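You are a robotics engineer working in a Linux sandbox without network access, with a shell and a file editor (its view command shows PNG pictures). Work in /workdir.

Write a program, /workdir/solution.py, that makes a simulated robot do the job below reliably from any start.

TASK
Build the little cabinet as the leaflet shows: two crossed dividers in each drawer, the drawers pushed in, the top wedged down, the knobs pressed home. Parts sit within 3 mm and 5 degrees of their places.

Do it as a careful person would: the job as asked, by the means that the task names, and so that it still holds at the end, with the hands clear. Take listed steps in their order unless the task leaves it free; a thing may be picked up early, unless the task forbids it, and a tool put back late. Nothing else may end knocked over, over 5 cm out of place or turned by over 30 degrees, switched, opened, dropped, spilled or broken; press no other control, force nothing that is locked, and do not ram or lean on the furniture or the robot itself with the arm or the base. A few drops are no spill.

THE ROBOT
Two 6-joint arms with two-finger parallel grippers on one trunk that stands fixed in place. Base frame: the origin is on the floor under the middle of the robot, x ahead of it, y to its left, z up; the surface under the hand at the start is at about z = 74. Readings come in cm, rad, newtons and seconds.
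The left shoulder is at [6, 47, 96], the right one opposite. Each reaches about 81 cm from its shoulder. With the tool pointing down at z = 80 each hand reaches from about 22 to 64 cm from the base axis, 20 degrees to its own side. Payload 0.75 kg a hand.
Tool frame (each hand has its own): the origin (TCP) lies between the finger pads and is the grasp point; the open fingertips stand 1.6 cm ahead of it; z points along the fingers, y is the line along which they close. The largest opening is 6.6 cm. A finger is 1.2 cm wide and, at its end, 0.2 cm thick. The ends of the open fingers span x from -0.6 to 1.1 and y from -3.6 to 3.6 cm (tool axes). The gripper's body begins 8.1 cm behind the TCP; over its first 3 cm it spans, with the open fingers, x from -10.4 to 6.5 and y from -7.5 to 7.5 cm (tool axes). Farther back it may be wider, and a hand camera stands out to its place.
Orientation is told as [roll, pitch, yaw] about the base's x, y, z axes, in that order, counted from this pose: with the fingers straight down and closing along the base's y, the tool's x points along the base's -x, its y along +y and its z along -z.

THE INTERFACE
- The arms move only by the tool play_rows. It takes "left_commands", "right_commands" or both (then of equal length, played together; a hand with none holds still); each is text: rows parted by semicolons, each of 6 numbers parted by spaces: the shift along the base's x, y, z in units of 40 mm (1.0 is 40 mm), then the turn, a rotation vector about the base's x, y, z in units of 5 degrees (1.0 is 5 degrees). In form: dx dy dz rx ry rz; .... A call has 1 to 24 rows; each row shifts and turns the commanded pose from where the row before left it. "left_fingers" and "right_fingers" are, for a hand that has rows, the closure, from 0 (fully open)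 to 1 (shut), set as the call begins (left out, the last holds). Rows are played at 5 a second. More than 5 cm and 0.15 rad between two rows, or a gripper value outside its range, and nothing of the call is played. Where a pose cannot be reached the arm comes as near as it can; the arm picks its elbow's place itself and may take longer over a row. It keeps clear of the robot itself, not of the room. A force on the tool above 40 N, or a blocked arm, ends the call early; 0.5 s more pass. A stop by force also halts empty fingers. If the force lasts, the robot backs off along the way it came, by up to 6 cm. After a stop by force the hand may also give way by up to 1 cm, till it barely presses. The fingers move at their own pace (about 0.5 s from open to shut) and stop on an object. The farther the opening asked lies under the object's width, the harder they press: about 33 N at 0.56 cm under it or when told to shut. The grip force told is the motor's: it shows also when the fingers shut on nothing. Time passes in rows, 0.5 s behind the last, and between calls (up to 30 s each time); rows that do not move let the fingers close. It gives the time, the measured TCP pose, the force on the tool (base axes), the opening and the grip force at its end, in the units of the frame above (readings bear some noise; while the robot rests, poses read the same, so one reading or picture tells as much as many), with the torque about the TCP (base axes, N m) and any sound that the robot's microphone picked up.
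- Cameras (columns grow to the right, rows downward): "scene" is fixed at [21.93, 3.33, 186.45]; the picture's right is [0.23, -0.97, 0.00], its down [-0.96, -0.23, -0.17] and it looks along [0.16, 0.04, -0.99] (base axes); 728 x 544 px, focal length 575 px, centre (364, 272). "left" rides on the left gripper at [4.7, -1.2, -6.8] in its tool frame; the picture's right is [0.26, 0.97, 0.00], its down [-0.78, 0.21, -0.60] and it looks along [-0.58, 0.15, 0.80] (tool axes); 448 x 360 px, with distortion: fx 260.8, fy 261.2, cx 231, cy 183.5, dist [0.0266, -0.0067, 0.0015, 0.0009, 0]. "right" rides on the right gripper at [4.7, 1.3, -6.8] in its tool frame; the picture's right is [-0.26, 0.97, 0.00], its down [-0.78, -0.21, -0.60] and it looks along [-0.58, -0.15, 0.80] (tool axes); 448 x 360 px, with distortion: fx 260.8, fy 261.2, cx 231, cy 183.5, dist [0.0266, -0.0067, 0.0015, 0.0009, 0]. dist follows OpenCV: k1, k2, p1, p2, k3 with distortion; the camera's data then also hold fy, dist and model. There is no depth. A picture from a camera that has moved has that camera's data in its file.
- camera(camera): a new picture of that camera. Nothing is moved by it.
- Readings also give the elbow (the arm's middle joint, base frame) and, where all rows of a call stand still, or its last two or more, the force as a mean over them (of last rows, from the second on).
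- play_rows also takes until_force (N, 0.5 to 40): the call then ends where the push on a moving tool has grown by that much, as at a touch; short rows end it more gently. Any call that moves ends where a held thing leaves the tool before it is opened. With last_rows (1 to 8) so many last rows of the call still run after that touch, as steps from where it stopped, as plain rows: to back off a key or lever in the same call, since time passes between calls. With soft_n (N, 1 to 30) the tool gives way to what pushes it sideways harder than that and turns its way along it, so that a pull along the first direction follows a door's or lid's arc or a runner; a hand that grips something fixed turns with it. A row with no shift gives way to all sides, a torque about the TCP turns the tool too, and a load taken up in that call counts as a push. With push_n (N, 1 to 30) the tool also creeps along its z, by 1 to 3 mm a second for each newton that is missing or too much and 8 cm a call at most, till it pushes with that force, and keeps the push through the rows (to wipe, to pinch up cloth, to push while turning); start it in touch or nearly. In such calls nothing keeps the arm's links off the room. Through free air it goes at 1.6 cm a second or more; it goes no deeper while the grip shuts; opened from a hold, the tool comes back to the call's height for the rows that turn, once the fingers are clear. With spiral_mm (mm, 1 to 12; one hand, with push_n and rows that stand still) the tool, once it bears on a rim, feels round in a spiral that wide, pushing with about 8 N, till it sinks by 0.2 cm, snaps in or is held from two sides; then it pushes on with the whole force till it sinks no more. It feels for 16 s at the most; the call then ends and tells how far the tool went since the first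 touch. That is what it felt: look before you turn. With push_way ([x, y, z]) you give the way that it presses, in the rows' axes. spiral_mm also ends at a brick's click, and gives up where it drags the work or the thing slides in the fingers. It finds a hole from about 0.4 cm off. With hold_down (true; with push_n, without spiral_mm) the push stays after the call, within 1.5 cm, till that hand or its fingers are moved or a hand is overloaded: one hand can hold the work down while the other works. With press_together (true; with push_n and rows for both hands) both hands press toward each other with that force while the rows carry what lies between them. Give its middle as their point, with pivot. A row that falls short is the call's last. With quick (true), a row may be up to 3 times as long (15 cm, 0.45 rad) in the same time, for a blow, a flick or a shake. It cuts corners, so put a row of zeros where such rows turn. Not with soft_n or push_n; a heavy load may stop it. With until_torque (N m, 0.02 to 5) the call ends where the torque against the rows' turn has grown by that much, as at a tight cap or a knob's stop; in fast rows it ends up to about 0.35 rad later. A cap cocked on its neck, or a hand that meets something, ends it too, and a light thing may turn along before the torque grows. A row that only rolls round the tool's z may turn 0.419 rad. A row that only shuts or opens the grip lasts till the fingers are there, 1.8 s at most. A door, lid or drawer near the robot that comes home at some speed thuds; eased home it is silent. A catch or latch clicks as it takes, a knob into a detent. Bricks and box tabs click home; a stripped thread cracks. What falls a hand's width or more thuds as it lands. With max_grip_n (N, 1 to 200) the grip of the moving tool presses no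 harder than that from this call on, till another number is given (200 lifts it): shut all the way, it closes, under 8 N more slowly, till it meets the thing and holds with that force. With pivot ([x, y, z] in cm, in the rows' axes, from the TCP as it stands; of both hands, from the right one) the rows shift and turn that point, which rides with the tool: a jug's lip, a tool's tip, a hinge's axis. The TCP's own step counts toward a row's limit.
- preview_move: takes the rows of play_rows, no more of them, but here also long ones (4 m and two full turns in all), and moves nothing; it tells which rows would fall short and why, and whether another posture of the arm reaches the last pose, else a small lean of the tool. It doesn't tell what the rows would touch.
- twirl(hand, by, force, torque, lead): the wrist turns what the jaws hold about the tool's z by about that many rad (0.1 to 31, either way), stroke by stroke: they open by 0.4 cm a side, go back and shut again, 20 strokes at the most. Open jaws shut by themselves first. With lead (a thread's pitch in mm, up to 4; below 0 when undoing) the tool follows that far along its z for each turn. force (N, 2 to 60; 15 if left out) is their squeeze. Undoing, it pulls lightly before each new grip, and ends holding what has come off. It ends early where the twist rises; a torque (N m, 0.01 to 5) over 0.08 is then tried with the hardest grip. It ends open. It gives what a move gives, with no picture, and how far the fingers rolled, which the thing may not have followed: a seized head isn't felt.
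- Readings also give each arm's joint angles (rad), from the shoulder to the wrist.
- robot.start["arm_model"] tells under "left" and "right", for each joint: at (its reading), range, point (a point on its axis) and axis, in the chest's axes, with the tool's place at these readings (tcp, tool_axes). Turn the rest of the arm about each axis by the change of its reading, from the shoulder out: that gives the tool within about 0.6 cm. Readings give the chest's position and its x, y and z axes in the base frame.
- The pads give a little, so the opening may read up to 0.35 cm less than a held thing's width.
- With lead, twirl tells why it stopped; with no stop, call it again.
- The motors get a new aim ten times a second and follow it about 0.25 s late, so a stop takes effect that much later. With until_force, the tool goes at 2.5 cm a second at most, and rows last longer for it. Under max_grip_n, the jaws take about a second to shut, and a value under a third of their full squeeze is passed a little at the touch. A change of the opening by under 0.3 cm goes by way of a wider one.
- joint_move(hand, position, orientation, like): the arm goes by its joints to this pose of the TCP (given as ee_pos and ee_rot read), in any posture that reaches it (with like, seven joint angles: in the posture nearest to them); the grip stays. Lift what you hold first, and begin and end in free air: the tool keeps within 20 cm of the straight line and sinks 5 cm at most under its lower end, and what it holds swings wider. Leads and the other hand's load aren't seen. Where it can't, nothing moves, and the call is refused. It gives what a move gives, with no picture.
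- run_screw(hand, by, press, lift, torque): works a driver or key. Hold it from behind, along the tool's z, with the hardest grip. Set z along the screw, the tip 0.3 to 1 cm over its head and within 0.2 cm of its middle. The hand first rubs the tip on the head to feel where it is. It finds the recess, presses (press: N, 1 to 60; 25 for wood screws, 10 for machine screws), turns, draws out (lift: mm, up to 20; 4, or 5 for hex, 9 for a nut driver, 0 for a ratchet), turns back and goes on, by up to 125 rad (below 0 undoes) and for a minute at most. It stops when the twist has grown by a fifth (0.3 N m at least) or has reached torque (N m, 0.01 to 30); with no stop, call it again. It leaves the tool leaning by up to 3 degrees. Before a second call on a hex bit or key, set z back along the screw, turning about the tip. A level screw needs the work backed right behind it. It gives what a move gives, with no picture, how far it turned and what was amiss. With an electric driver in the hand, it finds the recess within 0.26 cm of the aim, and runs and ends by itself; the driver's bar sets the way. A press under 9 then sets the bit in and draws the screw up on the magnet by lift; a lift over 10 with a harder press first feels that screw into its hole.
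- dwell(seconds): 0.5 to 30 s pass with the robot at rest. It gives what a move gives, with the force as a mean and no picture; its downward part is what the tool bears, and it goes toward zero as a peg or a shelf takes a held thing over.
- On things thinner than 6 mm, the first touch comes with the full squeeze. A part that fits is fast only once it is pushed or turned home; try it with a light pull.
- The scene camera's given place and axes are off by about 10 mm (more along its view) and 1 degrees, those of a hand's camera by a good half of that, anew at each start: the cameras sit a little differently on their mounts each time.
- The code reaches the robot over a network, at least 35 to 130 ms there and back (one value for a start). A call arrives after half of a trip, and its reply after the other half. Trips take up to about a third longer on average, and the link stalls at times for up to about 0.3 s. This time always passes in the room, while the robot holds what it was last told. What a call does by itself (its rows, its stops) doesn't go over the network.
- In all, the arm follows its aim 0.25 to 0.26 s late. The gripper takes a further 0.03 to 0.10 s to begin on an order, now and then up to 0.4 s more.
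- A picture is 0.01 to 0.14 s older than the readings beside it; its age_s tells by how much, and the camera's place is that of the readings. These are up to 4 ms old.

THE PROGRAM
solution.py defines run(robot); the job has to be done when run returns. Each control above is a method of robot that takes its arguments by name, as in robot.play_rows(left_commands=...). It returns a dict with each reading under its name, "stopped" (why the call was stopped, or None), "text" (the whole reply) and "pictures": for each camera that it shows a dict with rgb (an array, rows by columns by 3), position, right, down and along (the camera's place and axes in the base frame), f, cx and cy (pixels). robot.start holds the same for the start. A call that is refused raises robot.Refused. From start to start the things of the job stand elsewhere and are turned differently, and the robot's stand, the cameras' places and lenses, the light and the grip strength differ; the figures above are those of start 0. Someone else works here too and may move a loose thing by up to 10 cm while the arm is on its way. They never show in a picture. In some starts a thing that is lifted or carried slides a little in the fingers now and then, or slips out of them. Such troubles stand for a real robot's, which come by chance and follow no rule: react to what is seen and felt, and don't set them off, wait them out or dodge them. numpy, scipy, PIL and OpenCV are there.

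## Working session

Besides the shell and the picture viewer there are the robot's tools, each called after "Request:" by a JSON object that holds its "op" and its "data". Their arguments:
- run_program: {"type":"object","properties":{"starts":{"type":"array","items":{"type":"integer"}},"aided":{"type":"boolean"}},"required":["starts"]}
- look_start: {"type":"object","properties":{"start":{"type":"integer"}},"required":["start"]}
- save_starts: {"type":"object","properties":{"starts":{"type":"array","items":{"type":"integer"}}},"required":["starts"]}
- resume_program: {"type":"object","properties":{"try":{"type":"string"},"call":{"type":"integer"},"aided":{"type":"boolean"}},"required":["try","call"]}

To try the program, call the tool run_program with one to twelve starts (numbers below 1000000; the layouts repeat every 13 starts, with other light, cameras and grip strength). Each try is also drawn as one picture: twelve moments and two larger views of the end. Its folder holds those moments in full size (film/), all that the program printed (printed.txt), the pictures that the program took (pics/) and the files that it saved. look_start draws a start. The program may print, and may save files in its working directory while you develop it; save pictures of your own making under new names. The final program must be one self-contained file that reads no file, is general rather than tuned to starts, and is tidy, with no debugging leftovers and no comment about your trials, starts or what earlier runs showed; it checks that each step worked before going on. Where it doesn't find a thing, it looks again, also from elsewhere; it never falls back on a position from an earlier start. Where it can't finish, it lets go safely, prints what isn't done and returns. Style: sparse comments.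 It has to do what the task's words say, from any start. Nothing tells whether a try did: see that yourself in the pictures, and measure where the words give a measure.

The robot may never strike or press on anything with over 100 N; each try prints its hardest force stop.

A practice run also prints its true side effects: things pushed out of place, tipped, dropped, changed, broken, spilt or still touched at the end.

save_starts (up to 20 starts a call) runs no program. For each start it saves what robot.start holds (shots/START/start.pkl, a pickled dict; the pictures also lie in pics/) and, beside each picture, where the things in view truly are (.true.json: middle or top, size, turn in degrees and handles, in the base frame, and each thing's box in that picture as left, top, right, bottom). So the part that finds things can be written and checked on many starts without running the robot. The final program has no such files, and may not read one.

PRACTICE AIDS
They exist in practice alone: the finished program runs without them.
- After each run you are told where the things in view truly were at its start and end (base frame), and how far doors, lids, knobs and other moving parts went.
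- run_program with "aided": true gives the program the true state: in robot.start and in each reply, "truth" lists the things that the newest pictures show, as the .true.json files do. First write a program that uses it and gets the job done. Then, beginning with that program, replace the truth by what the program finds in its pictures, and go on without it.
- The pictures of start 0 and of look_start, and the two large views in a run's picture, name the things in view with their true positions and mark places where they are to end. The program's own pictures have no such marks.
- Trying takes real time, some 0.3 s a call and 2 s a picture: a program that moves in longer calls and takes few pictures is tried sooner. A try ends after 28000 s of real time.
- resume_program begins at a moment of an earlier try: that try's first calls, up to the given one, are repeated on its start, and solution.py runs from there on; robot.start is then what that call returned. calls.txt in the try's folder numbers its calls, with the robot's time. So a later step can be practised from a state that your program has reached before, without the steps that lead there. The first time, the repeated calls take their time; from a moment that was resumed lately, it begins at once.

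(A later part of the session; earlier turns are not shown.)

```bash
cd /workdir && cat src/g_arm.py src/h_bench.py
```

```text
MOUNTS = {"left": pose((4.75, -1.25, -6.845), rot((-0.5442, -0.4183, 1.2642))),
          "right": pose((4.75, 1.25, -6.845), rot((-0.4491, -0.5826, 1.7588)))}
OPEN = 6.6
FINGER_TIP = vec(0.35, 0, 1.47)
# How far a joint stays off its command: per N m that it bears, and by its friction (rad).
SAG = vec(2.85, 2.85, 2.85, 8.2, 6.7, 12) / 1000
FRICTION, FRICTION_BY_LOAD = vec(5.5, 3.8, 7.2, 2.4, 1.5, 6) / 1000, vec(0, 1.2, 0, 1.9, 1.7, 0) / 1000
# Doubt about the joints' zeros, the shoulder's pose and the fingers' pose on the wrist.
ARM_DOUBT = np.diag(np.repeat([0.012, 0.04, 0.6, 0.006, 0.2, 0.008], 3) ** 2)
ARM_DRIFT = np.diag(np.repeat([0, 0.0004, 0.01, 0, 0.01, 0.0004], 3) ** 2)
READING_DOUBT = spread(0.02, 0.001)


class Arm:
    """Where an arm truly is, from its readings and the errors found in them so far."""

    def __init__(self, side):
        self.side = side
        self.zero, self.base, self.tip = np.zeros(6), np.eye(4), np.eye(4)
        self.tool = Frame(np.eye(4), None, PALM)
        self.camera = Frame(MOUNTS[side], self.tool)
        self.fingers = [Frame(np.eye(4), self.tool, FINGERS[sign]) for sign in (1, -1)]
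        self.limbs = [Frame(np.eye(4), None, LIMB), Frame(np.eye(4), None, LIMB)]
        self.body = [self.tool] + self.fingers + self.limbs
        self.q, self.gap, self.aim = np.zeros(6), OPEN, np.eye(4)
        self.held, self.load, self.bias = None, 0.0, np.zeros(6)

    def read(self, reply):
        self.q = inverse(self.side, pose(reply[self.side + "_ee_pos"], from_rpy(reply[self.side + "_ee_rot"])))
        self.gap = reply[self.side + "_finger_gap"]
        self.refresh()

    def read_picture(self, picture):
        self.q = inverse(self.side, given_pose(picture) @ inv(MOUNTS[self.side]))
        self.refresh()

    def refresh(self):
        T, points, axes = forward(self.side, self.q + self.zero)
        self.tool.local = self.base @ T @ self.tip
        for finger, sign in zip(self.fingers, (1, -1)):
            finger.local = pose((0, sign * self.gap / 2, 0))
        for limb, start, end in zip(self.limbs, points[1:3], points[2:4]):
            along = unit(end - start)
            limb.local = self.base @ pose(start, np.column_stack([np.cross(axes[1], along), axes[1], along]))

    def pose_at(self, q):
        return self.base @ forward(self.side, q + self.zero)[0] @ self.tip

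    def joints(self, T):
        return inverse(self.side, inv(self.base) @ T @ inv(self.tip)) - self.zero

    def solve(self, T):
        """Joint readings that bring the tool to a pose; None if it is out of reach."""
        if norm(span_of(self.side, T)) > 62:
            return None
        q = self.joints(T)
        return q if np.all(q > JOINT_LOW) and np.all(q < JOINT_HIGH) else None

    def reach(self, *poses):
        """The joint readings for all the poses; None if one is out of reach."""
        qs = list(itertools.takewhile(lambda q: q is not None, map(self.solve, poses)))
        return qs if len(qs) == len(poses) and np.ptp(qs, axis=0).max() < 1.5 else None

    def sensitivity(self):
        """How the tool's pose, in its own axes, changes with the arm's errors."""
        T = self.tool.local
        by_base = np.eye(6)
        by_base[:3, 3:] = -skew(T[:3, 3] - SHOULDER[self.side])
        moves = np.hstack([jacobian(self.side, self.q + self.zero), by_base])
        return np.hstack([np.kron(np.eye(2), T[:3, :3].T) @ moves, np.eye(6)])

    def nudge(self, change):
        self.zero = self.zero + change[:6]
        self.base = moved(np.eye(4), change[6:9], change[9:12], SHOULDER[self.side]) @ self.base
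        self.tip = self.tip @ pose(change[12:15], rot(change[15:]))
        self.refresh()

    def command(self, q, sense, force=(0, 0, 0)):
        """The aim under which the joints rest at q, each having come in the given sense, and press with a force."""
        T, points, axes = forward(self.side, q)
        torque = -0.01 * np.cross(axes, T[:3, 3] - points) @ force
        for mass, place, last in ((1.19, points[2], 1), (1.05, apply(T, (-1.2, 0, -10.2)), 5), (self.load, T[:3, 3], 5)):
            arms = place - points
            torque += 0.0981 * mass * (arms[:, 0] * axes[:, 1] - arms[:, 1] * axes[:, 0]) * (np.arange(6) <= last)
        return q + self.bias - SAG * torque + sense * (FRICTION + FRICTION_BY_LOAD * np.abs(torque))

    def cloud(self, qs, gap, cargo=()):
        """Points on the hand, the forearm and the cargo at each posture, and the radius that each stands for."""
        fingers = [FINGERS[sign].skin(0.7) + (0, sign * gap / 2, 0) for sign in (1, -1)]
        groups = fingers + [apply(T, shape.skin(1.2)) for shape, T in cargo] + [PALM.skin(1.8)]
        local = np.concatenate(groups)
        radii = np.concatenate([np.zeros(len(local) - len(groups[-1])), np.full(len(groups[-1]), 0.4), np.full(9, 4.0)])
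        cloud = []
        for q in qs:
            T, points, _ = forward(self.side, q + self.zero)
            cloud.append(np.concatenate([apply(self.base @ T @ self.tip, local), np.linspace(points[2], points[3], 9)]))
        return np.array(cloud), radii


class Belief:
    """One Kalman filter over the arms' errors, the scene camera and the poses of the things."""

    def __init__(self, arms):
        self.P, self.slots = np.zeros((0, 0)), {}
        self.owners = {arm.tool: arm for arm in arms}
        for arm in arms:
            self.reset(arm, ARM_DOUBT)

    def reset(self, key, covariance):
        if key not in self.slots:
            self.slots[key] = slice(len(self.P), len(self.P) + len(covariance))
            self.P = np.pad(self.P, (0, len(covariance)))
        s = self.slots[key]
        self.P[s], self.P[:, s] = 0, 0
        self.P[s, s] = covariance

    def loosen(self, key, covariance):
        self.P[self.slots[key], self.slots[key]] += covariance

    def movers(self, frames):
        """The uncertain frames that these ride on."""
        found = []
        for frame in frames:
            while frame is not None:
                if frame not in found and (frame in self.slots or frame in self.owners):
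                    found.append(frame)
                frame = frame.parent
        return found

    def prior(self, frames):
        A, noise = np.zeros((6 * len(frames), len(self.P))), 1e-9 * np.eye(6 * len(frames))
        for k, frame in enumerate(frames):
            rows = slice(6 * k, 6 * k + 6)
            if frame in self.owners:
                A[rows, self.slots[self.owners[frame]]] = self.owners[frame].sensitivity()
                noise[rows, rows] = READING_DOUBT
            else:
                A[rows, self.slots[frame]] = np.eye(6)
        return A, A @ self.P @ A.T + noise

    def absorb(self, fit):
        twist = np.concatenate([Frame(local).twist_to(frame.local) for frame, local in zip(fit.free, fit.origin)])
        fit.restore()
        A, prior = self.prior(fit.free)
        gain = np.linalg.solve(prior, A @ self.P).T
        change = gain @ twist
        self.P -= gain @ (prior - fit.covariance) @ gain.T
        self.P = (self.P + self.P.T) / 2
        for key, s in self.slots.items():
            key.nudge(change[s])
PARKED = {"left": pose((27, 56, 107), TOOL_DOWN), "right": pose((28, -52, 107), TOOL_DOWN)}
FAR = 3.0


class Trouble(Exception):
    """A step did not work; the job looks again and tries anew."""


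def least_gap(cloud, radii, things, floor=True):
    """For each set of points, its least distance from the things and the table, up to FAR."""
    gaps = np.minimum((cloud[..., 2] - radii).min(1) - TABLE, FAR) if floor else np.full(len(cloud), FAR)
    low, high = (cloud - radii[:, None]).min(1) - FAR, (cloud + radii[:, None]).max(1) + FAR
    for thing in things:
        T, shape = thing.T, thing.shape
        middle, half = apply(T, shape.middle), np.abs(T[:3, :3]) @ (shape.high - shape.middle)
        sets = np.nonzero(np.all((low < middle + half) & (high > middle - half), 1))[0]
        if len(sets):
            local = apply(inv(T), cloud[sets])
            beyond = np.abs(local - shape.middle) - (shape.high - shape.middle)
            apart = np.maximum(np.maximum(beyond[..., 0], beyond[..., 1]), beyond[..., 2])
            near = apart - radii < gaps[sets, None]
            if near.any():
                apart[near] = np.maximum(apart[near], shape.distance(local[near]))
            gaps[sets] = np.minimum(gaps[sets], (apart - radii).min(1))
    return gaps


def shortest_path(nodes, cost, passable, draw, rounds=(0, 25, 50)):
    """Nodes that lead from the first to the second, with more drawn as needed; None if none do."""
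    known = {}
    for extra in rounds:
        nodes = nodes + [node for node in (draw() for _ in range(extra)) if node is not None]
        costs = np.array([[cost(a, b) for b in nodes] for a in nodes])
        for _ in range(60):
            for (i, j), free in known.items():
                if not free:
                    costs[i, j] = costs[j, i] = 0
            before = dijkstra(costs, indices=1, return_predecessors=True)[1]
            if before[0] < 0:
                break
            path = [0]
            while path[-1] != 1:
                path.append(before[path[-1]])
            for i, j in zip(path, path[1:]):
                if (i, j) not in known:
                    known[i, j] = passable(nodes[i], nodes[j])
                if not known[i, j]:
                    break
            else:
                return [nodes[i] for i in path]
    return None


def rows_between(a, b):
    """About how many rows a straight run of the joints takes."""
    d = b - a
    return max(math.hypot(55 * d[0], 45 * d[1] + 25 * d[2], 22 * d[2], 12 * d[3], 15 * d[4]) / 4.5,
               math.hypot(abs(d[0]) * 0.5 + abs(d[5]) + 0.7 * abs(d[3]), d[1] + d[2] + d[4]) / 0.15)


def eased(count):
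    share = np.arange(1, count + 1) / count
    return 0.2 * share + 0.8 * share ** 2 * (3 - 2 * share)


def lying(T, shift, turn, rise=0.0, tilt=0.0):
    """Covariance, in a thing's own axes, of shifts and turns on the table."""
    return spread_about(pose(R=T[:3, :3].T), (shift, shift, rise), (tilt, tilt, turn))


class Bench:
    """The robot, what it believes about the table, and the means to look and to move."""

    def __init__(self, robot):
        self.robot = robot
        self.left, self.right = self.arms = [Arm("left"), Arm("right")]
        self.belief = Belief(self.arms)
        self.things, self.spots, self.fixtures, self.table = [], [], [Frame(np.eye(4), None, STAND)], None
        self.scene_camera = Frame(given_pose(robot.start["pictures"]["scene"]))
        self.belief.reset(self.scene_camera, spread((0.8, 0.8, 1.3), 0.015))
        self.rng = np.random.default_rng(0)
        self.take(robot.start)

    def take(self, reply):
        for arm in self.arms:
            arm.read(reply)
        return reply

    def other(self, arm):
        return self.right if arm is self.left else self.left

    def add(self, thing, covariance):
        self.things.append(thing)
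        self.belief.reset(thing, covariance)

    # Looking

    def view(self, arm=None):
        name = "scene" if arm is None else arm.side
        picture = self.robot.camera(camera=name)["pictures"][name]
        if arm is None:
            return View(picture, self.scene_camera, self.left.body + self.right.body)
        arm.read_picture(picture)
        self.belief.loosen(arm, ARM_DRIFT)
        return View(picture, arm.camera, arm.fingers + self.other(arm).body)

    def fit(self, views, skip=(), near=False):
        """The best match of all things in view, not yet believed."""
        shown = [thing for thing in self.things if not any(thing.rides_on(frame) for frame in skip)]
        counts = sum(np.bincount(Outline(view, shown, self.things, step=8).owner, minlength=len(shown))
                     for view in views)
        shown = [thing for thing, count in zip(shown, counts) if count > 3]
        free = self.belief.movers([view.frame for view in views] + shown)
        fit = Fit(views, shown, self.things, free, self.belief.prior(free)[1])
        doubt = 0 if near else fit.doubt()
        if doubt > 6:
            return fit.search(6, 8000)
        return fit.search(2, 1500) if doubt > 1.8 else fit.refine((4, 3, 2))

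    def learn(self, views, near=False):
        """Updates the belief from the views; tells how well each thing in them matched."""
        for thing in self.things:
            if thing.parent is None:
                self.belief.loosen(thing, lying(thing.T, 0.006, 0.0006))
        fit = self.fit(views, near=near)
        matches = {thing: fit.match(thing) for thing, (_, count) in fit.support.items() if count >= 8}
        poor = [thing for thing, share in matches.items() if share < 0.4]
        if poor and len(poor) < len(matches):
            fit.restore()
            fit = self.fit(views, poor, near)
        if fit.overall() > 0.5:
            self.belief.absorb(fit)
            return matches
        fit.restore()
        return dict.fromkeys(matches, 0.0)

    def look(self, *arms):
        self.views = [self.view(arm) for arm in arms]
        return self.learn(self.views)

    # Keeping clear

    def cargo(self, arm):
        back = inv(arm.tool.T)
        return [(thing.shape, back @ thing.T) for thing in self.things if thing.rides_on(arm.tool)]

    def obstacles(self, skip=()):
        return [thing for thing in self.things + self.spots + self.fixtures
                if not any(thing.rides_on(frame) for frame in skip)]

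    def clearance(self, arm, qs, gap=None, cargo=(), skip=(), alone=False):
        """The least distance of the arm from everything else, at each posture."""
        cloud, radii = arm.cloud(qs, arm.gap if gap is None else gap, cargo)
        gaps = least_gap(cloud, radii, self.obstacles([arm.tool, *skip]))
        return gaps if alone else np.minimum(gaps, least_gap(cloud, radii + 1.5, self.other(arm).body, False))

    def route(self, arm, goal, gap, margin=1.8):
        """Postures that lead to the goal by straight runs of the joints; None if there is no way."""
        cargo, ends = self.cargo(arm), np.array([arm.q, goal])
        at_ends = self.clearance(arm, ends, gap, cargo) - 0.15
        if at_ends[1] < -0.4:
            return None
        places = np.array([arm.pose_at(q)[:3, 3] for q in ends])
        upright = arm.held is not None and arm.held.shape is DRAWER

        def passable(a, b):
            qs = np.linspace(a, b, 3 + int(rows_between(a, b) * 2.5))
            poses = np.array([arm.pose_at(q) for q in qs])
            if upright and (poses @ arm.held.local)[:, 2, 2].min() < 0.85:
                return False
            away = np.linalg.norm(poses[:, None, :3, 3] - places, axis=2)
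            needed = np.minimum((at_ends + 0.25 * away).min(1), margin)
            return all(np.all(self.clearance(arm, qs[k::3], gap, cargo) > needed[k::3]) for k in (1, 2, 0))

        def allowed(q):
            return q if np.all(q > JOINT_LOW) and np.all(q < JOINT_HIGH) else None

        def draw():
            return allowed(ends[0] + (ends[1] - ends[0]) * self.rng.uniform(size=6)
                           + self.rng.normal(vec(0, -0.35, 0, 0, 0, 0), vec(0.35, 0.3, 0.3, 0.2, 0.3, 0.2)))

        nodes = list(ends)
        for q in ends:
            T = arm.pose_at(q)
            nodes += [arm.solve(moved(T, way)) for way in (4 * EZ, 10 * EZ, 18 * EZ, -6 * T[:3, 2], -13 * T[:3, 2])]
            nodes += [allowed(q - vec(0, lift, 0, 0, -lift * (q[4] < 1.6), 0)) for lift in (0.15, 0.35)]
        return shortest_path([q for q in nodes if q is not None], lambda a, b: rows_between(a, b) + 2, passable, draw)

    # Moving

    def place_joints(self, arm, T):
        """Sets the commanded pose anew, wherever it was."""
        self.take(self.robot.joint_move(hand=arm.side, position=T[:3, 3].tolist(), orientation=to_rpy(T[:3, :3])))
        arm.aim, arm.bias = T, np.zeros(6)

    def play(self, arm, aims, gap=None):
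        rows = []
        for q in aims:
            T = forward(arm.side, q)[0]
            shift, turn = between(arm.aim, T)
            count = 1 + int(max(norm(shift) / 4.9, norm(turn) / 0.148))
            rows += [" ".join(f"{v / count:.6f}" for v in (*(shift / 4), *(turn / DEG / 5)))] * count
            arm.aim = T
        fingers = {} if gap is None else {arm.side + "_fingers": float(np.clip(1 - gap / OPEN, 0, 1))}
        for first in range(0, len(rows), 24):
            reply = self.take(self.robot.play_rows(**{arm.side + "_commands": ";".join(rows[first:first + 24])}, **fingers))
            if reply["stopped"]:
                self.place_joints(arm, forward(arm.side, arm.command(arm.q, 0))[0])
                raise Trouble(f"the {arm.side} arm was stopped: {reply['stopped']}")

    def follow(self, arm, qs, gap=None, force=(0, 0, 0)):
        """Runs through the postures, one a row, making up for sag and friction."""
        at, aims = arm.q, []
        for q in qs:
            sense = np.clip((q - at) / 0.002, -1, 1)
            at = np.where(np.abs(sense) == 1, q, at)
            aims.append(arm.command(q, sense, force))
        self.play(arm, aims, gap)

    def travel(self, arm, goal, gap=None):
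        """Goes to a posture by a free way; the other arm makes room if it must."""
        if goal is None:
            raise Trouble(f"the {arm.side} arm cannot reach")
        path = self.route(arm, goal, gap)
        if path is None and self.park(self.other(arm)):
            path = self.route(arm, goal, gap)
        if path is None:
            raise Trouble(f"the {arm.side} arm finds no free way")
        self.run_along(arm, path, gap)

    def run_along(self, arm, path, gap=None):
        self.follow(arm, [a + (b - a) * share for a, b in zip(path, path[1:])
                          for share in eased(2 + int(1.3 * rows_between(a, b)))], gap)

    def park(self, arm):
        """Takes the arm out of the way; tells whether it moved."""
        goal = arm.solve(PARKED[arm.side])
        path = self.route(arm, goal, None) if rows_between(arm.q, goal) > 1 else None
        if path:
            self.run_along(arm, path)
        return bool(path)

    def line(self, arm, start, end, step):
        shift, turn = between(start, end)
        count = 1 + int(max(norm(shift), 15 * norm(turn)) / step)
        qs = [arm.joints(blend(start, end, (k + 1) / count)) for k in range(count)]
        if np.any(np.array(qs) < JOINT_LOW - 0.15) or np.any(np.array(qs) > JOINT_HIGH + 0.08):
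            raise Trouble(f"the {arm.side} arm cannot reach")
        return qs

    def slide(self, arm, T, step=1.2, gap=None, force=(0, 0, 0)):
        """Moves the tool straight to a pose; the fingers go first."""
        self.follow(arm, [arm.q] * (0 if gap is None else 2) + self.line(arm, arm.tool.T, T, step), gap, force)

    def settle(self, arm, T, tolerance=0.1, point=FINGER_TIP, tries=3):
        """Corrects the tool in free air till a point on it is where it should be."""
        goal = arm.joints(T)
        for _ in range(tries):
            if norm(apply(T, point) - apply(arm.tool.T, point)) < tolerance:
                break
            moving = np.abs(goal - arm.q) > 0.002
            self.follow(arm, [goal])
            arm.bias += 0.3 * np.clip(goal - arm.q, -0.01, 0.01) * moving

    def rest(self, arm, gap=None, rows=2):
        """Stays where the arm is, without pressing, while the fingers move."""
        self.follow(arm, [arm.q] * rows, gap)
```

```bash
cd /workdir && cat src/i_survey.py src/j_plan.py
```

```text
NAMES = {FOOT: "foot", TOP: "top", DRAWER: "drawer", SIDES[1]: "left side", SIDES[-1]: "right side", BACK: "back",
         LONG_DIVIDER: "long divider", SHORT_DIVIDER: "short divider", WEDGE: "wedge", KNOB: "knob",
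         PANEL_RACK: "panel rack", DIVIDER_RACK: "divider rack", KNOB_BLOCK: "block"}
QUARTER = math.pi / 2
# The ways in which the small parts lie, the usual one first.
RESTS = {WEDGE: [resting(WEDGE, turn) for turn in (np.zeros(3), EX * QUARTER, -EX * QUARTER,
                                                   rotvec(rot(EY * 0.098) @ rot(EX * math.pi)))],
         KNOB: [resting(KNOB, EY * turn) for turn in (QUARTER, 0.385, -QUARTER)]}


def part(shape, local=None, parent=None):
    return Frame(resting(shape) if local is None else local, parent, shape, NAMES[shape])


def panel_rack():
    rack = part(PANEL_RACK)
    return [rack, part(SIDES[1], pose((0, 6, 2.2)), rack), part(SIDES[-1], pose((0, -1.02, 2.2)), rack),
            part(BACK, moved(flat(0, -6.02, 0.55, -QUARTER), turn=0.037 * EX), rack)]


def divider_rack():
    rack = part(DIVIDER_RACK)
    return [rack] + [part((LONG_DIVIDER, SHORT_DIVIDER)[k % 2], pose((4.5 * k - 11.22, 0, 0.6)), rack) for k in range(6)]


def middle_of(thing):
    return apply(thing.T, thing.shape.middle)


def strain(qs):
    """How near the postures come to the joints' limits."""
    qs = np.reshape(qs, (-1, 6))
    return float(np.exp(-np.minimum(qs - JOINT_LOW, JOINT_HIGH - qs) / 0.12).sum(1).max())


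class Survey(Bench):
    """Finds the parts and learns the errors of the cameras and the arms."""

    def all_of(self, *shapes):
        return [thing for thing in self.things if thing.shape in shapes]

    def the(self, shape):
        return self.all_of(shape)[0]

    def find_mounts(self):
        for arm in self.arms:
            view = View(self.robot.start["pictures"][arm.side], arm.camera)
            Fit([view], arm.fingers, arm.fingers, [arm.camera], spread((0.5, 0.5, 0.9), 0.007), 3).search(4, 4000)

    def spot(self, view, members, yaws, besides=(), count=4):
        """Puts an assembly where the scene picture shows it; tells how well it matches there."""
        root, results = members[0], []
        root.local = rest = resting(root.shape)
        known = [thing for thing in self.things if thing not in members] + list(besides)
        for T in flat_places(view, members, np.array(yaws) * DEG, count, known):
            root.local = T @ rest
            fit = Fit([view], members, members + known, [root], lying(root.T, 0.6, 0.06), 3).refine((4, 3, 2))
            results.append((fit.score, fit.overall(), root.local))
        _, match, root.local = max(results, key=lambda result: result[0])
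        return match

    def spot_plates(self, view):
        """The top and the foot have one outline, so both ways of telling them apart are tried."""
        results = []
        for shapes in ((TOP, FOOT), (FOOT, TOP)):
            first, second = plates = [part(shape) for shape in shapes]
            matches = [self.spot(view, [first], range(0, 180, 5)), self.spot(view, [second], range(0, 180, 5), [first])]
            results.append(list(zip(plates, matches)))
        return max(results, key=lambda result: sum(match for _, match in result))

    def find_large_parts(self, view):
        def keep(members, match):
            if match < 0.55:
                raise Trouble(f"the {members[0].name} is not to be seen")
            self.add(members[0], lying(members[0].T, 6, 0.2, 0.02, 0.002))
            for member in members[1:]:
                self.add(member, spread(0.07, (0.015, 0.03 if member.shape is BACK else 0.01, 0.01)))
        self.things.clear()
        for members in ([part(DRAWER)] for _ in range(3)):
            keep(members, self.spot(view, members, range(0, 360, 5)))
        for plate, match in self.spot_plates(view):
            keep([plate], match)
        for members in (panel_rack(), divider_rack(), [part(KNOB_BLOCK)]):
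            keep(members, self.spot(view, members, range(-20, 21, 5)))
        self.learn([view], near=True)

    def map_table(self, view):
        self.table, leaflet = table_and_leaflet(view, self.things)
        self.fixtures[1:] = [Frame(np.eye(4), None, leaflet)] if leaflet else []

    def candidates(self, view):
        """What may be a wedge or a knob in the view, the plainest first."""
        return [part(shape, flat(*place, 0, yaw or 0) @ RESTS[shape][0])
                for place, yaw in dark_spots(view, self.things, self.table) for shape in [KNOB if yaw is None else WEDGE]]

    def note_small_parts(self, view):
        self.spots = self.candidates(view)[:5 - len(self.all_of(WEDGE, KNOB))]

    def recognise(self, view, place):
        """The small part that a close view shows about a place, or None."""
        fits = []
        for shape, rests in RESTS.items():
            for k, rest in enumerate(rests):
                for yaw in range(0, 360, 360 if shape is KNOB and k != 1 else 30):
                    thing = part(shape, flat(*place[:2], 0, yaw * DEG) @ rest)
                    fit = Fit([view], [thing], self.things + [thing], [thing], lying(thing.T, 0.6, 0.15), 2.5)
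                    for twist in fit.guesses(1, 600):
                        fit.step_by(twist)
                        fits.append((fit.refine((4, 2)), 1.0 if k else 1.08))
        fits.sort(key=lambda entry: -entry[0].score * entry[1])
        fits = [(fit.search(2, 600), odds) for fit, odds in fits[:6]]
        if fits:
            best = max(fits, key=lambda entry: entry[0].score * entry[1])[0]
            if best.overall() > 0.55:
                return best.shown[0]
        return None

    def identify(self, spot):
        """Looks at a spot closely; gives the part that lies there, or None."""
        point = middle_of(spot)
        for arm in sorted(self.arms, key=lambda arm: norm(point - SHOULDER[arm.side])):
            across = spot.T[:3, 1] * (spot.shape is WEDGE)
            if arm.held is None and self.observe(arm, [spot], point, 15, lambda along: abs(along @ across) - 4 * abs(along[2] + 0.75)):
                self.look(arm)
                thing = self.recognise(self.views[0], point)
                self.spots = [other for other in self.spots if norm(middle_of(other) - point) > 1]
                if thing:
                    self.add(thing, lying(thing.T, 0.3, 0.05, 0.02, 0.002))
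                    self.learn(self.views, near=True)
                return thing
        return None

    def vantages(self, arm, point, distance):
        """Postures from which the hand's camera looks at the point, and the camera's pose at each."""
        for heading, lean, roll in itertools.product(range(0, 360, 30), (0, 22, 44, 66), (0, 60, 180, 300)):
            if lean or not roll:
                T = pose(R=tool_axes(heading * DEG, lean * DEG, roll * DEG))
                camera = T @ arm.camera.local
                T[:3, 3] = point - distance * camera[:3, 2] - camera[:3, 3]
                q = arm.solve(T) if camera[2, 2] < -0.15 else None
                if q is not None:
                    yield q, T @ arm.camera.local

    def observe(self, arm, subjects, point, distance=17.0, liking=lambda along: 0.0):
        """Brings a hand's camera to where it sees most of the subjects' edges near the point."""
        near = [t for t in self.obstacles([arm.tool]) + self.other(arm).body
                if norm(middle_of(t) - point) < distance + t.shape.radius + 5]
        options = [(0.5 * strain(q) + 0.02 * rows_between(arm.q, q) - liking(camera[:3, 2]) + extra, q, camera[:3, 3])
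                   for scale, extra in ((1, 0), (1.4, 0.5)) for q, camera in self.vantages(arm, point, scale * distance)]
        rated = []
        for cost, q, eye in sorted(options, key=lambda option: option[0]):
            if len(rated) < 14 and self.clearance(arm, [q], None if arm.held else OPEN, self.cargo(arm))[0] > 1.5:
                for subject in subjects:
                    points = apply(subject.T, subject.shape.samples(apply(inv(subject.T), eye), 0.04)[0])
                    points = points[np.linalg.norm(points - point, axis=1) < 0.55 * distance]
                    for thing in near:
                        points = points[~thing.shape.hides(apply(inv(thing.T), eye), apply(inv(thing.T), points))]
                    cost -= math.log(len(points) + 1) / len(subjects)
                rated.append((cost, q))
        for _, q in sorted(rated, key=lambda option: option[0])[:3]:
            path = self.route(arm, q, None if arm.held else OPEN)
            if path:
                self.run_along(arm, path, None if arm.held else OPEN)
                return True
        return False

    def find_arm_errors(self):
        """Looks at the parts from several sides with each hand."""
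        foot, top, rack, dividers = map(self.the, (FOOT, TOP, PANEL_RACK, DIVIDER_RACK))
        drawers = sorted(self.all_of(DRAWER), key=lambda drawer: drawer.place[0])
        tours = {self.right: ((top, 20, 60), (foot, 80, 45), (rack, -20, 45), (top, 120, 70), (rack, 40, 70)),
                 self.left: ((drawers[1], -20, 60), (foot, -80, 45), (dividers, 20, 45), (drawers[0], -120, 70),
                             (drawers[2], -40, 70))}
        for arm, tour in tours.items():
            good = 0
            for thing, heading, dip in tour:
                wanted = rot(EZ * heading * DEG) @ rot(EY * dip * DEG) @ EX
                if self.observe(arm, [thing], thing.place + EZ * (8 if thing is rack else 1), 27 if good < 2 else 22,
                                lambda along: 6 * along @ wanted):
                    good += self.look(arm).get(thing, 0) > 0.5
            self.park(arm)
            if good < 3:
                raise Trouble(f"the {arm.side} hand's camera does not find the parts")
STAND_OFF, LIFT, HOVER = 5.0, 2.6, 1.2
HALF_TURN = flat(0, 0, 0, math.pi)
TIP_CORNERS = FINGER_TIP + box_corners((-0.49, 0.49), (-0.18, 0.18), (0,))


class Grip:
    """A way to hold a part: the tool's pose in the part's axes, the width held, and what speaks against it."""

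    def __init__(self, tip, across, ahead, width, spare, cost):
        R = np.column_stack([np.cross(across, ahead), across, ahead])
        self.T, self.width, self.cost = pose(tip - R @ FINGER_TIP, R), width, cost
        self.opening, self.parting = min(width + spare, OPEN), width + min(spare, 1.0)


def fan(middles, across, width, leans, beyond=1.0, spare=1.6, cost=0.0, down=-EZ, best=0):
    """Grips whose tips reach beyond each middle, leant about the line of closing by so many degrees."""
    return [Grip(middle + beyond * ahead, flip * across, ahead, width, spare, cost + ((lean - best) / 70) ** 2)
            for lean in (range(-leans, leans + 1, 10) if isinstance(leans, int) else leans)
            for ahead in [rot(across * lean * DEG) @ down] for middle in middles for flip in (1, -1)]


def low_fan(x, across, width, leans, cost=0.0, best=0):
    """Grips on a low part, with the tips just above what it lies on."""
    return [grip for lean in leans for grip in fan([(x, 0, 0.25 + 0.49 * abs(math.sin(lean * DEG)))], across, width,
                                                   [lean], 0, cost=cost, best=best)]


def pushes(point, way):
    """Poses of the shut fingers whose foremost edge bears on a point along the way."""
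    basis = rot(np.cross(-EZ, way) * QUARTER) if abs(way[2]) < 0.5 else np.eye(3)
    for heading, lean, roll in itertools.product(range(0, 360, 30), (15, 30, 45, 60), range(0, 360, 45)):
        R = basis @ tool_axes(heading * DEG, lean * DEG, roll * DEG)
        corners = TIP_CORNERS @ R.T
        foremost = corners[corners @ way > (corners @ way).max() - 0.03].mean(0)
        if R[2, 2] < -0.15:
            yield Grip(point - foremost + R @ FINGER_TIP, R[:, 1], R[:, 2], 0, 0, (lean / 50) ** 2)


class Kind:
    """How parts of one shape are handled: their mass, their grips, and the turns, each with its cost, that a grip allows."""

    def __init__(self, mass, grips, likes=((HALF_TURN, 0),)):
        self.mass, self.grips, self.likes = mass, grips, [(np.eye(4), 0), *likes]


SIDE_GRIPS = fan([(0, 0, 14.9)], EX, 4.0, 70) + fan([(0, 0, 12.9)], EY, 1.2, 70, cost=3)
KINDS = {
    FOOT: Kind(0.31, fan([(0, y, -0.5) for y in (-8.83, 8.83)], EY, 1.93, 40, 0.8, 0.65)),
    SIDES[1]: Kind(0.11, SIDE_GRIPS, ()),
    SIDES[-1]: Kind(0.11, SIDE_GRIPS, ()),
    BACK: Kind(0.065, [grip for y in (0, -1.5, 1.5, -3, 3) for grip in fan([(0, y, 12.1)], EX, 0.6, 70, cost=0.1 * y * y)]),
    TOP: Kind(0.19, fan([(0, 0, 3.3)], EX, 1.6, 50, 1.2)),
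    DRAWER: Kind(0.17, fan([(-4.05, y, 2.6) for y in (-1.9, 1.9)], EX, 1.6, 50), ()),
    LONG_DIVIDER: Kind(0.012, fan([(0, y, 2.4) for y in (-1.5, 1.5)], EX, 0.6, 50)),
    SHORT_DIVIDER: Kind(0.008, fan([(0, y, 2.4) for y in (-1.8, 1.8)], EX, 0.6, 50)),
    WEDGE: Kind(0.005, low_fan(-1.5, EY, 1.2, range(-45, 1, 9), best=-25) + low_fan(-1.5, EY, 1.2, range(9, 46, 9), 1)
                + low_fan(0, EY, 1.2, range(-45, 46, 9), 2) + low_fan(0, EX, 4.6, range(-45, 46, 9), 2.5),
                [(moved(np.eye(4), turn=EZ * skew * DEG, about=(-1, 0, 0)), abs(skew) / 10) for skew in (-24, -12, 12, 24)]),
    KNOB: Kind(0.005, [grip for roll in range(-90, 91, 15) for grip in fan(
        [(-1.35, 0, 0)], rot(EX * roll * DEG) @ EY, 2.2, (15, 25, 35, 45), 0.55, down=EX, best=25)],
        [(pose(R=rot(EX * roll * DEG)), 0) for roll in range(15, 360, 15)]),
}


class Seat(Frame):
    """Where a part belongs. In its own axes: its leading point, its way in, and the offset at which it enters best."""

    def __init__(self, local, parent=None, depth=0.0, lead=(0, 0, 0), way=-EZ, entry=(0, 0, 0), shorts=(0.0,)):
        super().__init__(local, parent)
        self.depth, self.shorts = depth, shorts
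        self.lead, self.own_way, self.entry = vec(*lead), way, vec(*entry)

    @property
    def way(self):
        return self.T[:3, :3] @ self.own_way

    def short_by(self, distance, beside=0):
        return self.T @ pose(beside - distance * self.own_way)


class Plan:
    def __init__(self, cost, arm, grip, like=None, short=0.0):
        self.cost, self.arm, self.grip, self.like, self.short = cost, arm, grip, like, short


class Planner(Survey):
    """Chooses the hand and the grip with which a part can be both taken and placed."""

    def room(self, arm, qs, gap, skip=()):
        """The cost of how near the hand comes to things; infinite if it would touch."""
        least = self.clearance(arm, qs, gap, skip=skip, alone=True).min()
        return math.inf if least < 0.12 else 2 * math.exp(-least / 0.25)

    def room_at(self, arm, thing, T, qs, gap):
        """The same, with the thing standing at another pose."""
        local, parent = thing.local, thing.parent
        thing.put(T)
        cost = self.room(arm, qs, gap)
        thing.local, thing.parent = local, parent
        return cost

    def placings(self, thing, seat, arms):
        """Plans that bring the thing to its seat, or as little short of it as the hand has room for."""
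        found = []
        for arm, grip in itertools.product(arms, KINDS[thing.shape].grips):
            hover = seat.short_by(seat.depth + HOVER) @ grip.T
            if hover[2, 2] > -0.15 or arm.solve(hover) is None:
                continue
            options = []
            for short in seat.shorts:
                T = seat.short_by(short) @ grip.T
                qs = arm.reach(T, backed(T, 4), hover)
                if qs and all(option.cost > grip.cost + strain(qs) + 0.3 * short for option in options):
                    cost = grip.cost + strain(qs) + 0.3 * short + self.room_at(
                        arm, thing, seat.short_by(short, seat.entry), qs[:2], grip.parting)
                    if cost < math.inf:
                        options.append(Plan(cost + self.room(arm, qs[2:], grip.width, [thing]), arm, grip, None, short))
            found += sorted(options, key=lambda option: option.cost)[:1]
        return [placing for placing in found if placing.cost < math.inf]

    def plan(self, thing, placings, start=None):
        """The best of the placings for which the thing can also be taken from its start; None if there is none."""
        start, options = thing.T if start is None else start, []
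        for placing, (like, extra) in itertools.product(placings, KINDS[thing.shape].likes):
            T = start @ like @ placing.grip.T
            qs = T[2, 2] < -0.15 and placing.arm.reach(T, backed(T, STAND_OFF), moved(T, LIFT * EZ))
            if qs:
                cost = placing.cost + extra + strain(qs) + 0.03 * abs(qs[0][5]) + 0.3 * (1 + T[2, 2])
                options.append((Plan(cost, placing.arm, placing.grip, like, placing.short), qs))
        best = Plan(math.inf, None, None)
        for plan, qs in sorted(options, key=lambda option: option[0].cost)[:400]:
            if plan.cost < best.cost:
                plan.cost += self.room_at(plan.arm, thing, start, qs[:2], plan.grip.opening)
                best = min(best, plan, key=lambda option: option.cost)
        return best if best.arm else None

    def plan_push(self, thing, seat, point, arms):
        """The hand and its pose for pushing the thing home from where it stands; None if there is none."""
        options = []
        for arm, grip in itertools.product(arms, list(pushes(point, seat.own_way))):
            first = thing.T @ pose(-1.5 * seat.own_way) @ grip.T
            qs = arm.reach(seat.short_by(0.4) @ grip.T, first, seat.short_by(-0.5) @ grip.T)
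            if qs:
                options.append((Plan(grip.cost + strain(qs) + 0.01 * rows_between(arm.q, qs[1]), arm, grip), qs))
        best = Plan(math.inf, None, None)
        for plan, qs in sorted(options, key=lambda option: option[0].cost)[:200]:
            if plan.cost < best.cost:
                plan.cost += self.room_at(plan.arm, thing, seat.T, qs[:1], 0) + self.room(plan.arm, qs[1:2], 0)
                best = min(best, plan, key=lambda option: option.cost)
        return best if best.arm else None

    def gaps_at(self, shape, poses, things):
        """The least distance of a shape from the things, at each pose."""
        points = shape.skin(1.2)
        cloud = np.array([apply(T, points) for T in poses])
        return least_gap(cloud, np.zeros(len(points)), things, False)

    def on_the_table(self, shape, T):
        cells = np.round(cells_of(apply(T, shape.middle + 1.1 * (shape.corners - shape.middle)))).astype(int)
        return bool(np.all((cells >= 0) & (cells < self.table.shape)) and self.table[tuple(cells.T)].all())

    def free_places(self, thing, rest, near, count=400):
        """Poses on the table, about a point and the nearest first, at which the thing would have room."""
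        offsets = self.rng.normal(0, 12, (count, 2))
        poses = [flat(*(near + offset), 0, self.rng.uniform(-math.pi, math.pi)) @ rest
                 for offset in offsets[np.argsort(np.linalg.norm(offsets, axis=1))]]
        gaps = self.gaps_at(thing.shape, poses, self.obstacles([thing]))
        return [T for T, gap in zip(poses, gaps) if gap > 2 and self.on_the_table(thing.shape, T)]

    def plan_relay(self, thing, placings):
        """A place on the table from which the thing can be taken to its seat, and the plan that puts it there."""
        found, rest = [], RESTS[thing.shape][0]
        for T in self.free_places(thing, rest, vec(33, 0))[:120]:
            onward = len(found) < 4 and self.plan(thing, placings, T)
            plan = onward and self.plan(thing, self.placings(thing, Seat(T), self.arms))
            if plan:
                found.append((onward.cost + plan.cost, Seat(T), plan))
        return min(found, key=lambda entry: entry[0])[1:] if found else None
```

```bash
cd /workdir && cat src/k_hands.py src/l_job.py
```

```text
class Hands(Planner):
    """Takes parts, feels them into their seats and lets them go."""

    def unsure(self, thing, shift, turn):
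        """Allows that the thing has moved, in the ways that are open to it."""
        holder = next((arm for arm in self.arms if arm.held is thing), None)
        if holder:
            tip = inv(thing.local) @ pose(FINGER_TIP - EZ)
            covariance = spread_about(tip, (shift, 0.1 * shift, shift), (0.2 * turn, turn, 0.2 * turn))
        elif thing.parent is None:
            covariance = lying(thing.T, shift, turn)
        else:
            covariance = spread(0.5 * shift, 0.5 * turn)
        self.belief.loosen(thing, covariance)

    def confirm(self, things, *arms):
        """Looks, and widens the search till the things are found in the pictures."""
        matches = self.look(*arms)
        for widening in ((0.4, 0.08), (1.2, 0.25), None):
            lost = [thing for thing in things if matches.get(thing, 0) < 0.5]
            if not lost:
                return
            if widening is None:
                raise Trouble(f"the {lost[0].name} is not where it was")
            for thing in lost:
                self.unsure(thing, *widening)
            matches = self.learn(self.views)

    def check_hold(self, arm):
        if not -0.45 < arm.gap - arm.grip.width < 0.3:
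            raise Trouble(f"the {arm.held.name} is not held")

    def grasp(self, thing, plan):
        arm, grip = plan.arm, plan.grip

        def target():
            return thing.T @ plan.like @ grip.T
        self.travel(arm, arm.solve(backed(target(), STAND_OFF)), grip.opening)
        for _ in range(3):
            self.unsure(thing, 0.06, 0.01)
            self.confirm([thing], arm)
            if norm(backed(target(), STAND_OFF)[:3, 3] - arm.tool.place) < 0.8:
                break
            self.slide(arm, backed(target(), STAND_OFF))
        self.follow(arm, self.line(arm, backed(target(), STAND_OFF), backed(target(), 1), 1.0)
                    + self.line(arm, backed(target(), 1), target(), 0.5))
        self.settle(arm, target(), 0.13)
        self.rest(arm, 0, 3)
        slip = inv(arm.tool.T) @ target() @ pose(FINGER_TIP)
        thing.put(arm.tool.T @ pose(slip[:3, 3] * (1, 0, 1), rot(EY * rotvec(slip[:3, :3])[1]))
                  @ inv(grip.T @ pose(FINGER_TIP)), arm.tool)
        self.belief.reset(thing, spread_about(grip.T @ pose(FINGER_TIP), (0.1, 0.05, 0.1), (0.015, 0.02, 0.015)))
        arm.held, arm.grip = thing, grip
        self.check_hold(arm)

    def pick(self, thing, plan):
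        self.grasp(thing, plan)
        plan.arm.load = KINDS[thing.shape].mass
        self.slide(plan.arm, moved(plan.arm.tool.T, LIFT * EZ), 0.6)
        self.check_hold(plan.arm)

    def release(self, arm, parent, T=None):
        thing, arm.load = arm.held, 0.0
        self.rest(arm, rows=1)
        thing.put(thing.T if T is None else T, parent)
        self.rest(arm, arm.grip.parting, 1)
        arm.held = None
        self.slide(arm, backed(arm.tool.T, 4), 0.8)

    def carrying(self, arm, T):
        """The tool's pose that brings the held thing to a pose."""
        return T @ inv(arm.held.local)

    def lag(self, arm, seat):
        """How far the held thing is short of its seat, and how far beside its way."""
        off = apply(inv(seat.T) @ arm.held.T, seat.lead) - seat.lead
        along = off @ seat.own_way
        return -along, off - along * seat.own_way

    def approach(self, arm, seat, watched=False):
        """Carries the held thing to just before its seat and lines it up by sight."""
        self.travel(arm, arm.solve(self.carrying(arm, seat.short_by(seat.depth + HOVER, seat.entry))))
        self.check_hold(arm)
        self.unsure(arm.held, 0.1, 0.03)
        self.unsure(seat.root, 0.05, 0.005)
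        self.confirm([arm.held, seat.parent], arm)
        if watched:
            point = apply(seat.short_by(seat.depth), seat.lead)
            own = unit(point - arm.camera.place)
            if self.observe(self.other(arm), [arm.held, seat.parent], point, liking=lambda along: -2 * abs(along @ own)):
                self.look(self.other(arm))
                return self.arms
        return [arm]

    def peck(self, arm, seat, eyes, play=0.07, tries=12):
        """Dips the held thing toward its seat, each time where a hit is likeliest, till it enters."""
        errors = self.rng.standard_t(3, (300, 3)) * 0.05 * (1 - np.abs(seat.own_way))
        odds, offset = np.ones(len(errors)), np.zeros(3)
        kinship = np.exp(-np.sum((errors[:, None] - errors) ** 2, 2) / (2 * play ** 2))

        def aim(short):
            return self.carrying(arm, seat.short_by(short, seat.entry + offset))
        for attempt in range(tries):
            self.slide(arm, aim(seat.depth + 0.4), 0.5)
            if attempt % 3 == 1:
                self.unsure(arm.held, 0.04, 0.015)
                self.unsure(seat.root, 0.05, 0.005)
                self.confirm([arm.held], *eyes)
            self.settle(arm, aim(seat.depth + 0.4), 0.09, apply(arm.held.local, seat.lead), 2)
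            self.follow(arm, self.line(arm, aim(seat.depth + 0.4), aim(seat.depth - 0.55), 0.35))
            self.check_hold(arm)
            short, beside = self.lag(arm, seat)
            if short < seat.depth - 0.25:
                return
            odds *= 1 - 0.75 * np.all(np.abs(beside - seat.entry - errors) < play, 1)
            offset = errors[np.argmax(kinship @ odds)]
        raise Trouble(f"the {arm.held.name} does not enter")

    def drive(self, arm, seat, short=0.0, force=3.0):
        """Pushes the entered thing on along its way, rocking it where it sticks."""
        offset = self.lag(arm, seat)[1].clip(-0.1, 0.1) * (seat.entry == 0) + 0.5 * seat.entry

        def aim(distance):
            return self.carrying(arm, seat.short_by(distance, offset))
        self.slide(arm, aim(short - 0.15), 0.5)
        for attempt in range(5):
            self.check_hold(arm)
            left = self.lag(arm, seat)[0]
            if left < short + 0.12:
                return
            point = apply(arm.held.T, seat.lead)
            self.follow(arm, [arm.joints(moved(aim(max(short - 0.1, left - 0.4 * k)), self.rng.normal(0, 0.1, 3),
                                               self.rng.normal(0, 0.012, 3), point)) for k in range(6)],
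                        force=seat.way * force * (attempt + 1) / 2)
        if self.lag(arm, seat)[0] > short + 0.3:
            raise Trouble(f"the {arm.held.name} sticks")

    def push(self, thing, seat, point, force=3.0, arms=None):
        """Pushes the thing home with the shut fingers."""
        plan = self.plan_push(thing, seat, vec(*point), arms or self.arms)
        if plan is None:
            raise Trouble(f"no hand reaches the {thing.name} to push it")
        arm = plan.arm

        def before(distance):
            return thing.T @ pose(-distance * seat.own_way) @ plan.grip.T
        self.travel(arm, arm.solve(before(1.5)), 0)
        self.confirm([thing], arm)
        self.slide(arm, before(0.5), 0.5)
        self.settle(arm, before(0.5), 0.12)
        home = seat.short_by(-0.2) @ plan.grip.T
        self.slide(arm, home, 0.4, force=seat.way * 1.5)
        self.follow(arm, [arm.joints(home)] * 4, force=seat.way * force)
        left = -apply(inv(seat.T) @ arm.tool.T @ inv(plan.grip.T), point) @ seat.own_way + point @ seat.own_way
        thing.put(seat.short_by(max(left, 0)), seat.parent)
        self.belief.reset(thing, spread(0.05 + 0.15 * np.abs(seat.own_way), 0.01))
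        self.unsure(seat.root, 0.15, 0.01)
        self.slide(arm, seat.short_by(3) @ plan.grip.T, 0.8)
        self.confirm([thing], arm)

    def mount(self, thing, seat, watched=False):
        """Takes a part to its seat, by way of another place if it must; gives the plan that it followed."""
        placings = self.placings(thing, seat, self.arms)
        plan = self.plan(thing, placings)
        if plan is None and thing.shape in RESTS:
            relay = self.plan_relay(thing, placings)
            if relay:
                self.shift(thing, *relay)
                plan = self.plan(thing, placings)
        if plan is None:
            raise Trouble(f"no grip brings the {thing.name} to its place")
        arm = plan.arm
        self.pick(thing, plan)
        self.peck(arm, seat, self.approach(arm, seat, watched))
        self.drive(arm, seat, plan.short)
        self.release(arm, seat.parent, seat.short_by(plan.short * (seat.way[2] > -0.5)))
        self.belief.reset(thing, spread_about(pose(seat.lead), 0.12, 0.015))
        self.confirm([thing], arm)
        return plan

    def shift(self, thing, seat, plan):
        """Takes a part to another place on the table."""
        arm = plan.arm
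        self.pick(thing, plan)
        self.unsure(thing, 0.1, 0.05)
        self.confirm([thing], arm)
        self.travel(arm, arm.solve(self.carrying(arm, seat.short_by(HOVER))))
        self.check_hold(arm)
        self.confirm([thing], arm)
        self.slide(arm, self.carrying(arm, seat.short_by(0.4)), 0.5)
        self.settle(arm, self.carrying(arm, seat.short_by(0.4)), 0.2)
        self.slide(arm, self.carrying(arm, seat.short_by(-0.2)), 0.25)
        self.release(arm, None, moved(seat.T, (thing.place - seat.place) * (1, 1, 0)))
        self.belief.reset(thing, lying(thing.T, 0.3, 0.05, 0.02, 0.002))
        self.confirm([thing], arm)
BUILDING_ROOM = Shape([((-7, 8), (-10.1, 10.1), (-2.2, 17)), ((-18, 0), (-7.5, 7.5), (-0.6, 13))])


def side_seat(foot, sign):
    return Seat(pose((0, sign * SIDE_Y, 0)), foot, TENON_DEPTH, (0, 0, -TENON_DEPTH))


def back_seat(foot):
    return Seat(pose((GROOVE_X, 0, 0)), foot, SIDE_HEIGHT, shorts=(0.0, 0.7, 1.4, 2.1, 2.8))


def divider_seat(drawer, shape):
    return Seat(flat(CROSSING_X, 0, DRAWER_FLOOR, QUARTER * (shape is SHORT_DIVIDER)), drawer, DRAWER_HEIGHT - DRAWER_FLOOR)


def drawer_seat(foot, level):
    return Seat(pose((-0.55, 0, RUNNER_TOPS[level])), foot, 9.9, (DRAWER_HALF, 0, 1.8), EX,
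                (0, 0, 0.25 if level == 2 else 0.1), (0.0, 2.0, 3.0, 3.7, 4.3, 5.0))


def top_seat(foot):
    return Seat(pose((0, 0, SIDE_HEIGHT)), foot, TENON_TOP - SIDE_HEIGHT)


def wedge_seat(foot, sign):
    return Seat(flat(0, sign * SIDE_Y, SIDE_HEIGHT + TOP_THICKNESS, -sign * QUARTER), foot, 2.9, (2.3, 0, 0.4), EX,
                (0, 0, 0.15), (0.8, 1.2))


def knob_seat(drawer):
    return Seat(pose((-DRAWER_HALF, 0, HOLE_HEIGHT)), drawer, PEG_LENGTH, (PEG_LENGTH, 0, 0), EX)


class Job(Hands):
    """The leaflet's steps."""

    def begin(self):
        self.find_mounts()
        for arm in self.arms:
            self.place_joints(arm, PARKED[arm.side])
        view = self.view()
        self.find_large_parts(view)
        self.map_table(view)
        self.find_arm_errors()
        self.look(None)
        self.map_table(self.views[0])
        self.note_small_parts(self.views[0])

    def sites(self, things):
        """Poses of the foot at which there is room to build, the handiest first."""
        places = [vec(x, y, yaw * DEG) for x in np.arange(36, 53, 1.0) for y in np.arange(-6, 15, 1.0)
                  for yaw in range(-20, 21, 10)]
        poses = [flat(x, y, TABLE + FOOT_HEIGHT, yaw) for x, y, yaw in places]
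        gaps = self.gaps_at(BUILDING_ROOM, poses, things)
        costs = [((x - 42) / 6) ** 2 + ((y - 1) / 5) ** 2 + ((yaw - 0.05) / 0.25) ** 2 + 4 * math.exp(-max(gap, 0) / 0.8)
                 for (x, y, yaw), gap in zip(places, gaps)]
        return [poses[k] for k in np.argsort(costs) if gaps[k] > 0.3]

    def set_foot(self):
        foot = self.the(FOOT)
        for site in self.sites(self.obstacles([foot]))[:12]:
            plan = self.plan(foot, self.placings(foot, Seat(site), self.arms))
            if plan:
                return self.shift(foot, Seat(site), plan)
        raise Trouble("the foot cannot be moved to a place with room to build")

    def set_side(self, sign):
        self.mount(self.the(SIDES[sign]), side_seat(self.the(FOOT), sign), watched=True)

    def set_back(self):
        self.mount(self.the(BACK), back_seat(self.the(FOOT)), watched=True)

    def set_divider(self, drawer, shape):
        divider = next(thing for thing in self.all_of(shape) if thing.root.shape is not DRAWER)
        self.mount(divider, divider_seat(drawer, shape))

    def set_drawer(self, drawer, level):
        seat = drawer_seat(self.the(FOOT), level)
        if self.mount(drawer, seat, watched=True).short:
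            self.push(drawer, seat, vec(-DRAWER_HALF, 0, 2.95))

    def set_top(self):
        self.mount(self.the(TOP), top_seat(self.the(FOOT)), watched=True)

    def small_part(self, shape):
        """A wedge or a knob that lies on the table."""
        for _ in range(8):
            loose = [thing for thing in self.all_of(shape) if thing.parent is None]
            if loose:
                return loose[0]
            if not self.spots:
                break
            self.identify(min(self.spots, key=lambda spot: spot.shape is not shape))
        raise Trouble(f"no {NAMES[shape]} is to be seen")

    def set_wedge(self, sign):
        self.mount(self.small_part(WEDGE), wedge_seat(self.the(FOOT), sign), watched=True)

    def set_knob(self, drawer):
        self.mount(self.small_part(KNOB), knob_seat(drawer), watched=True)
```

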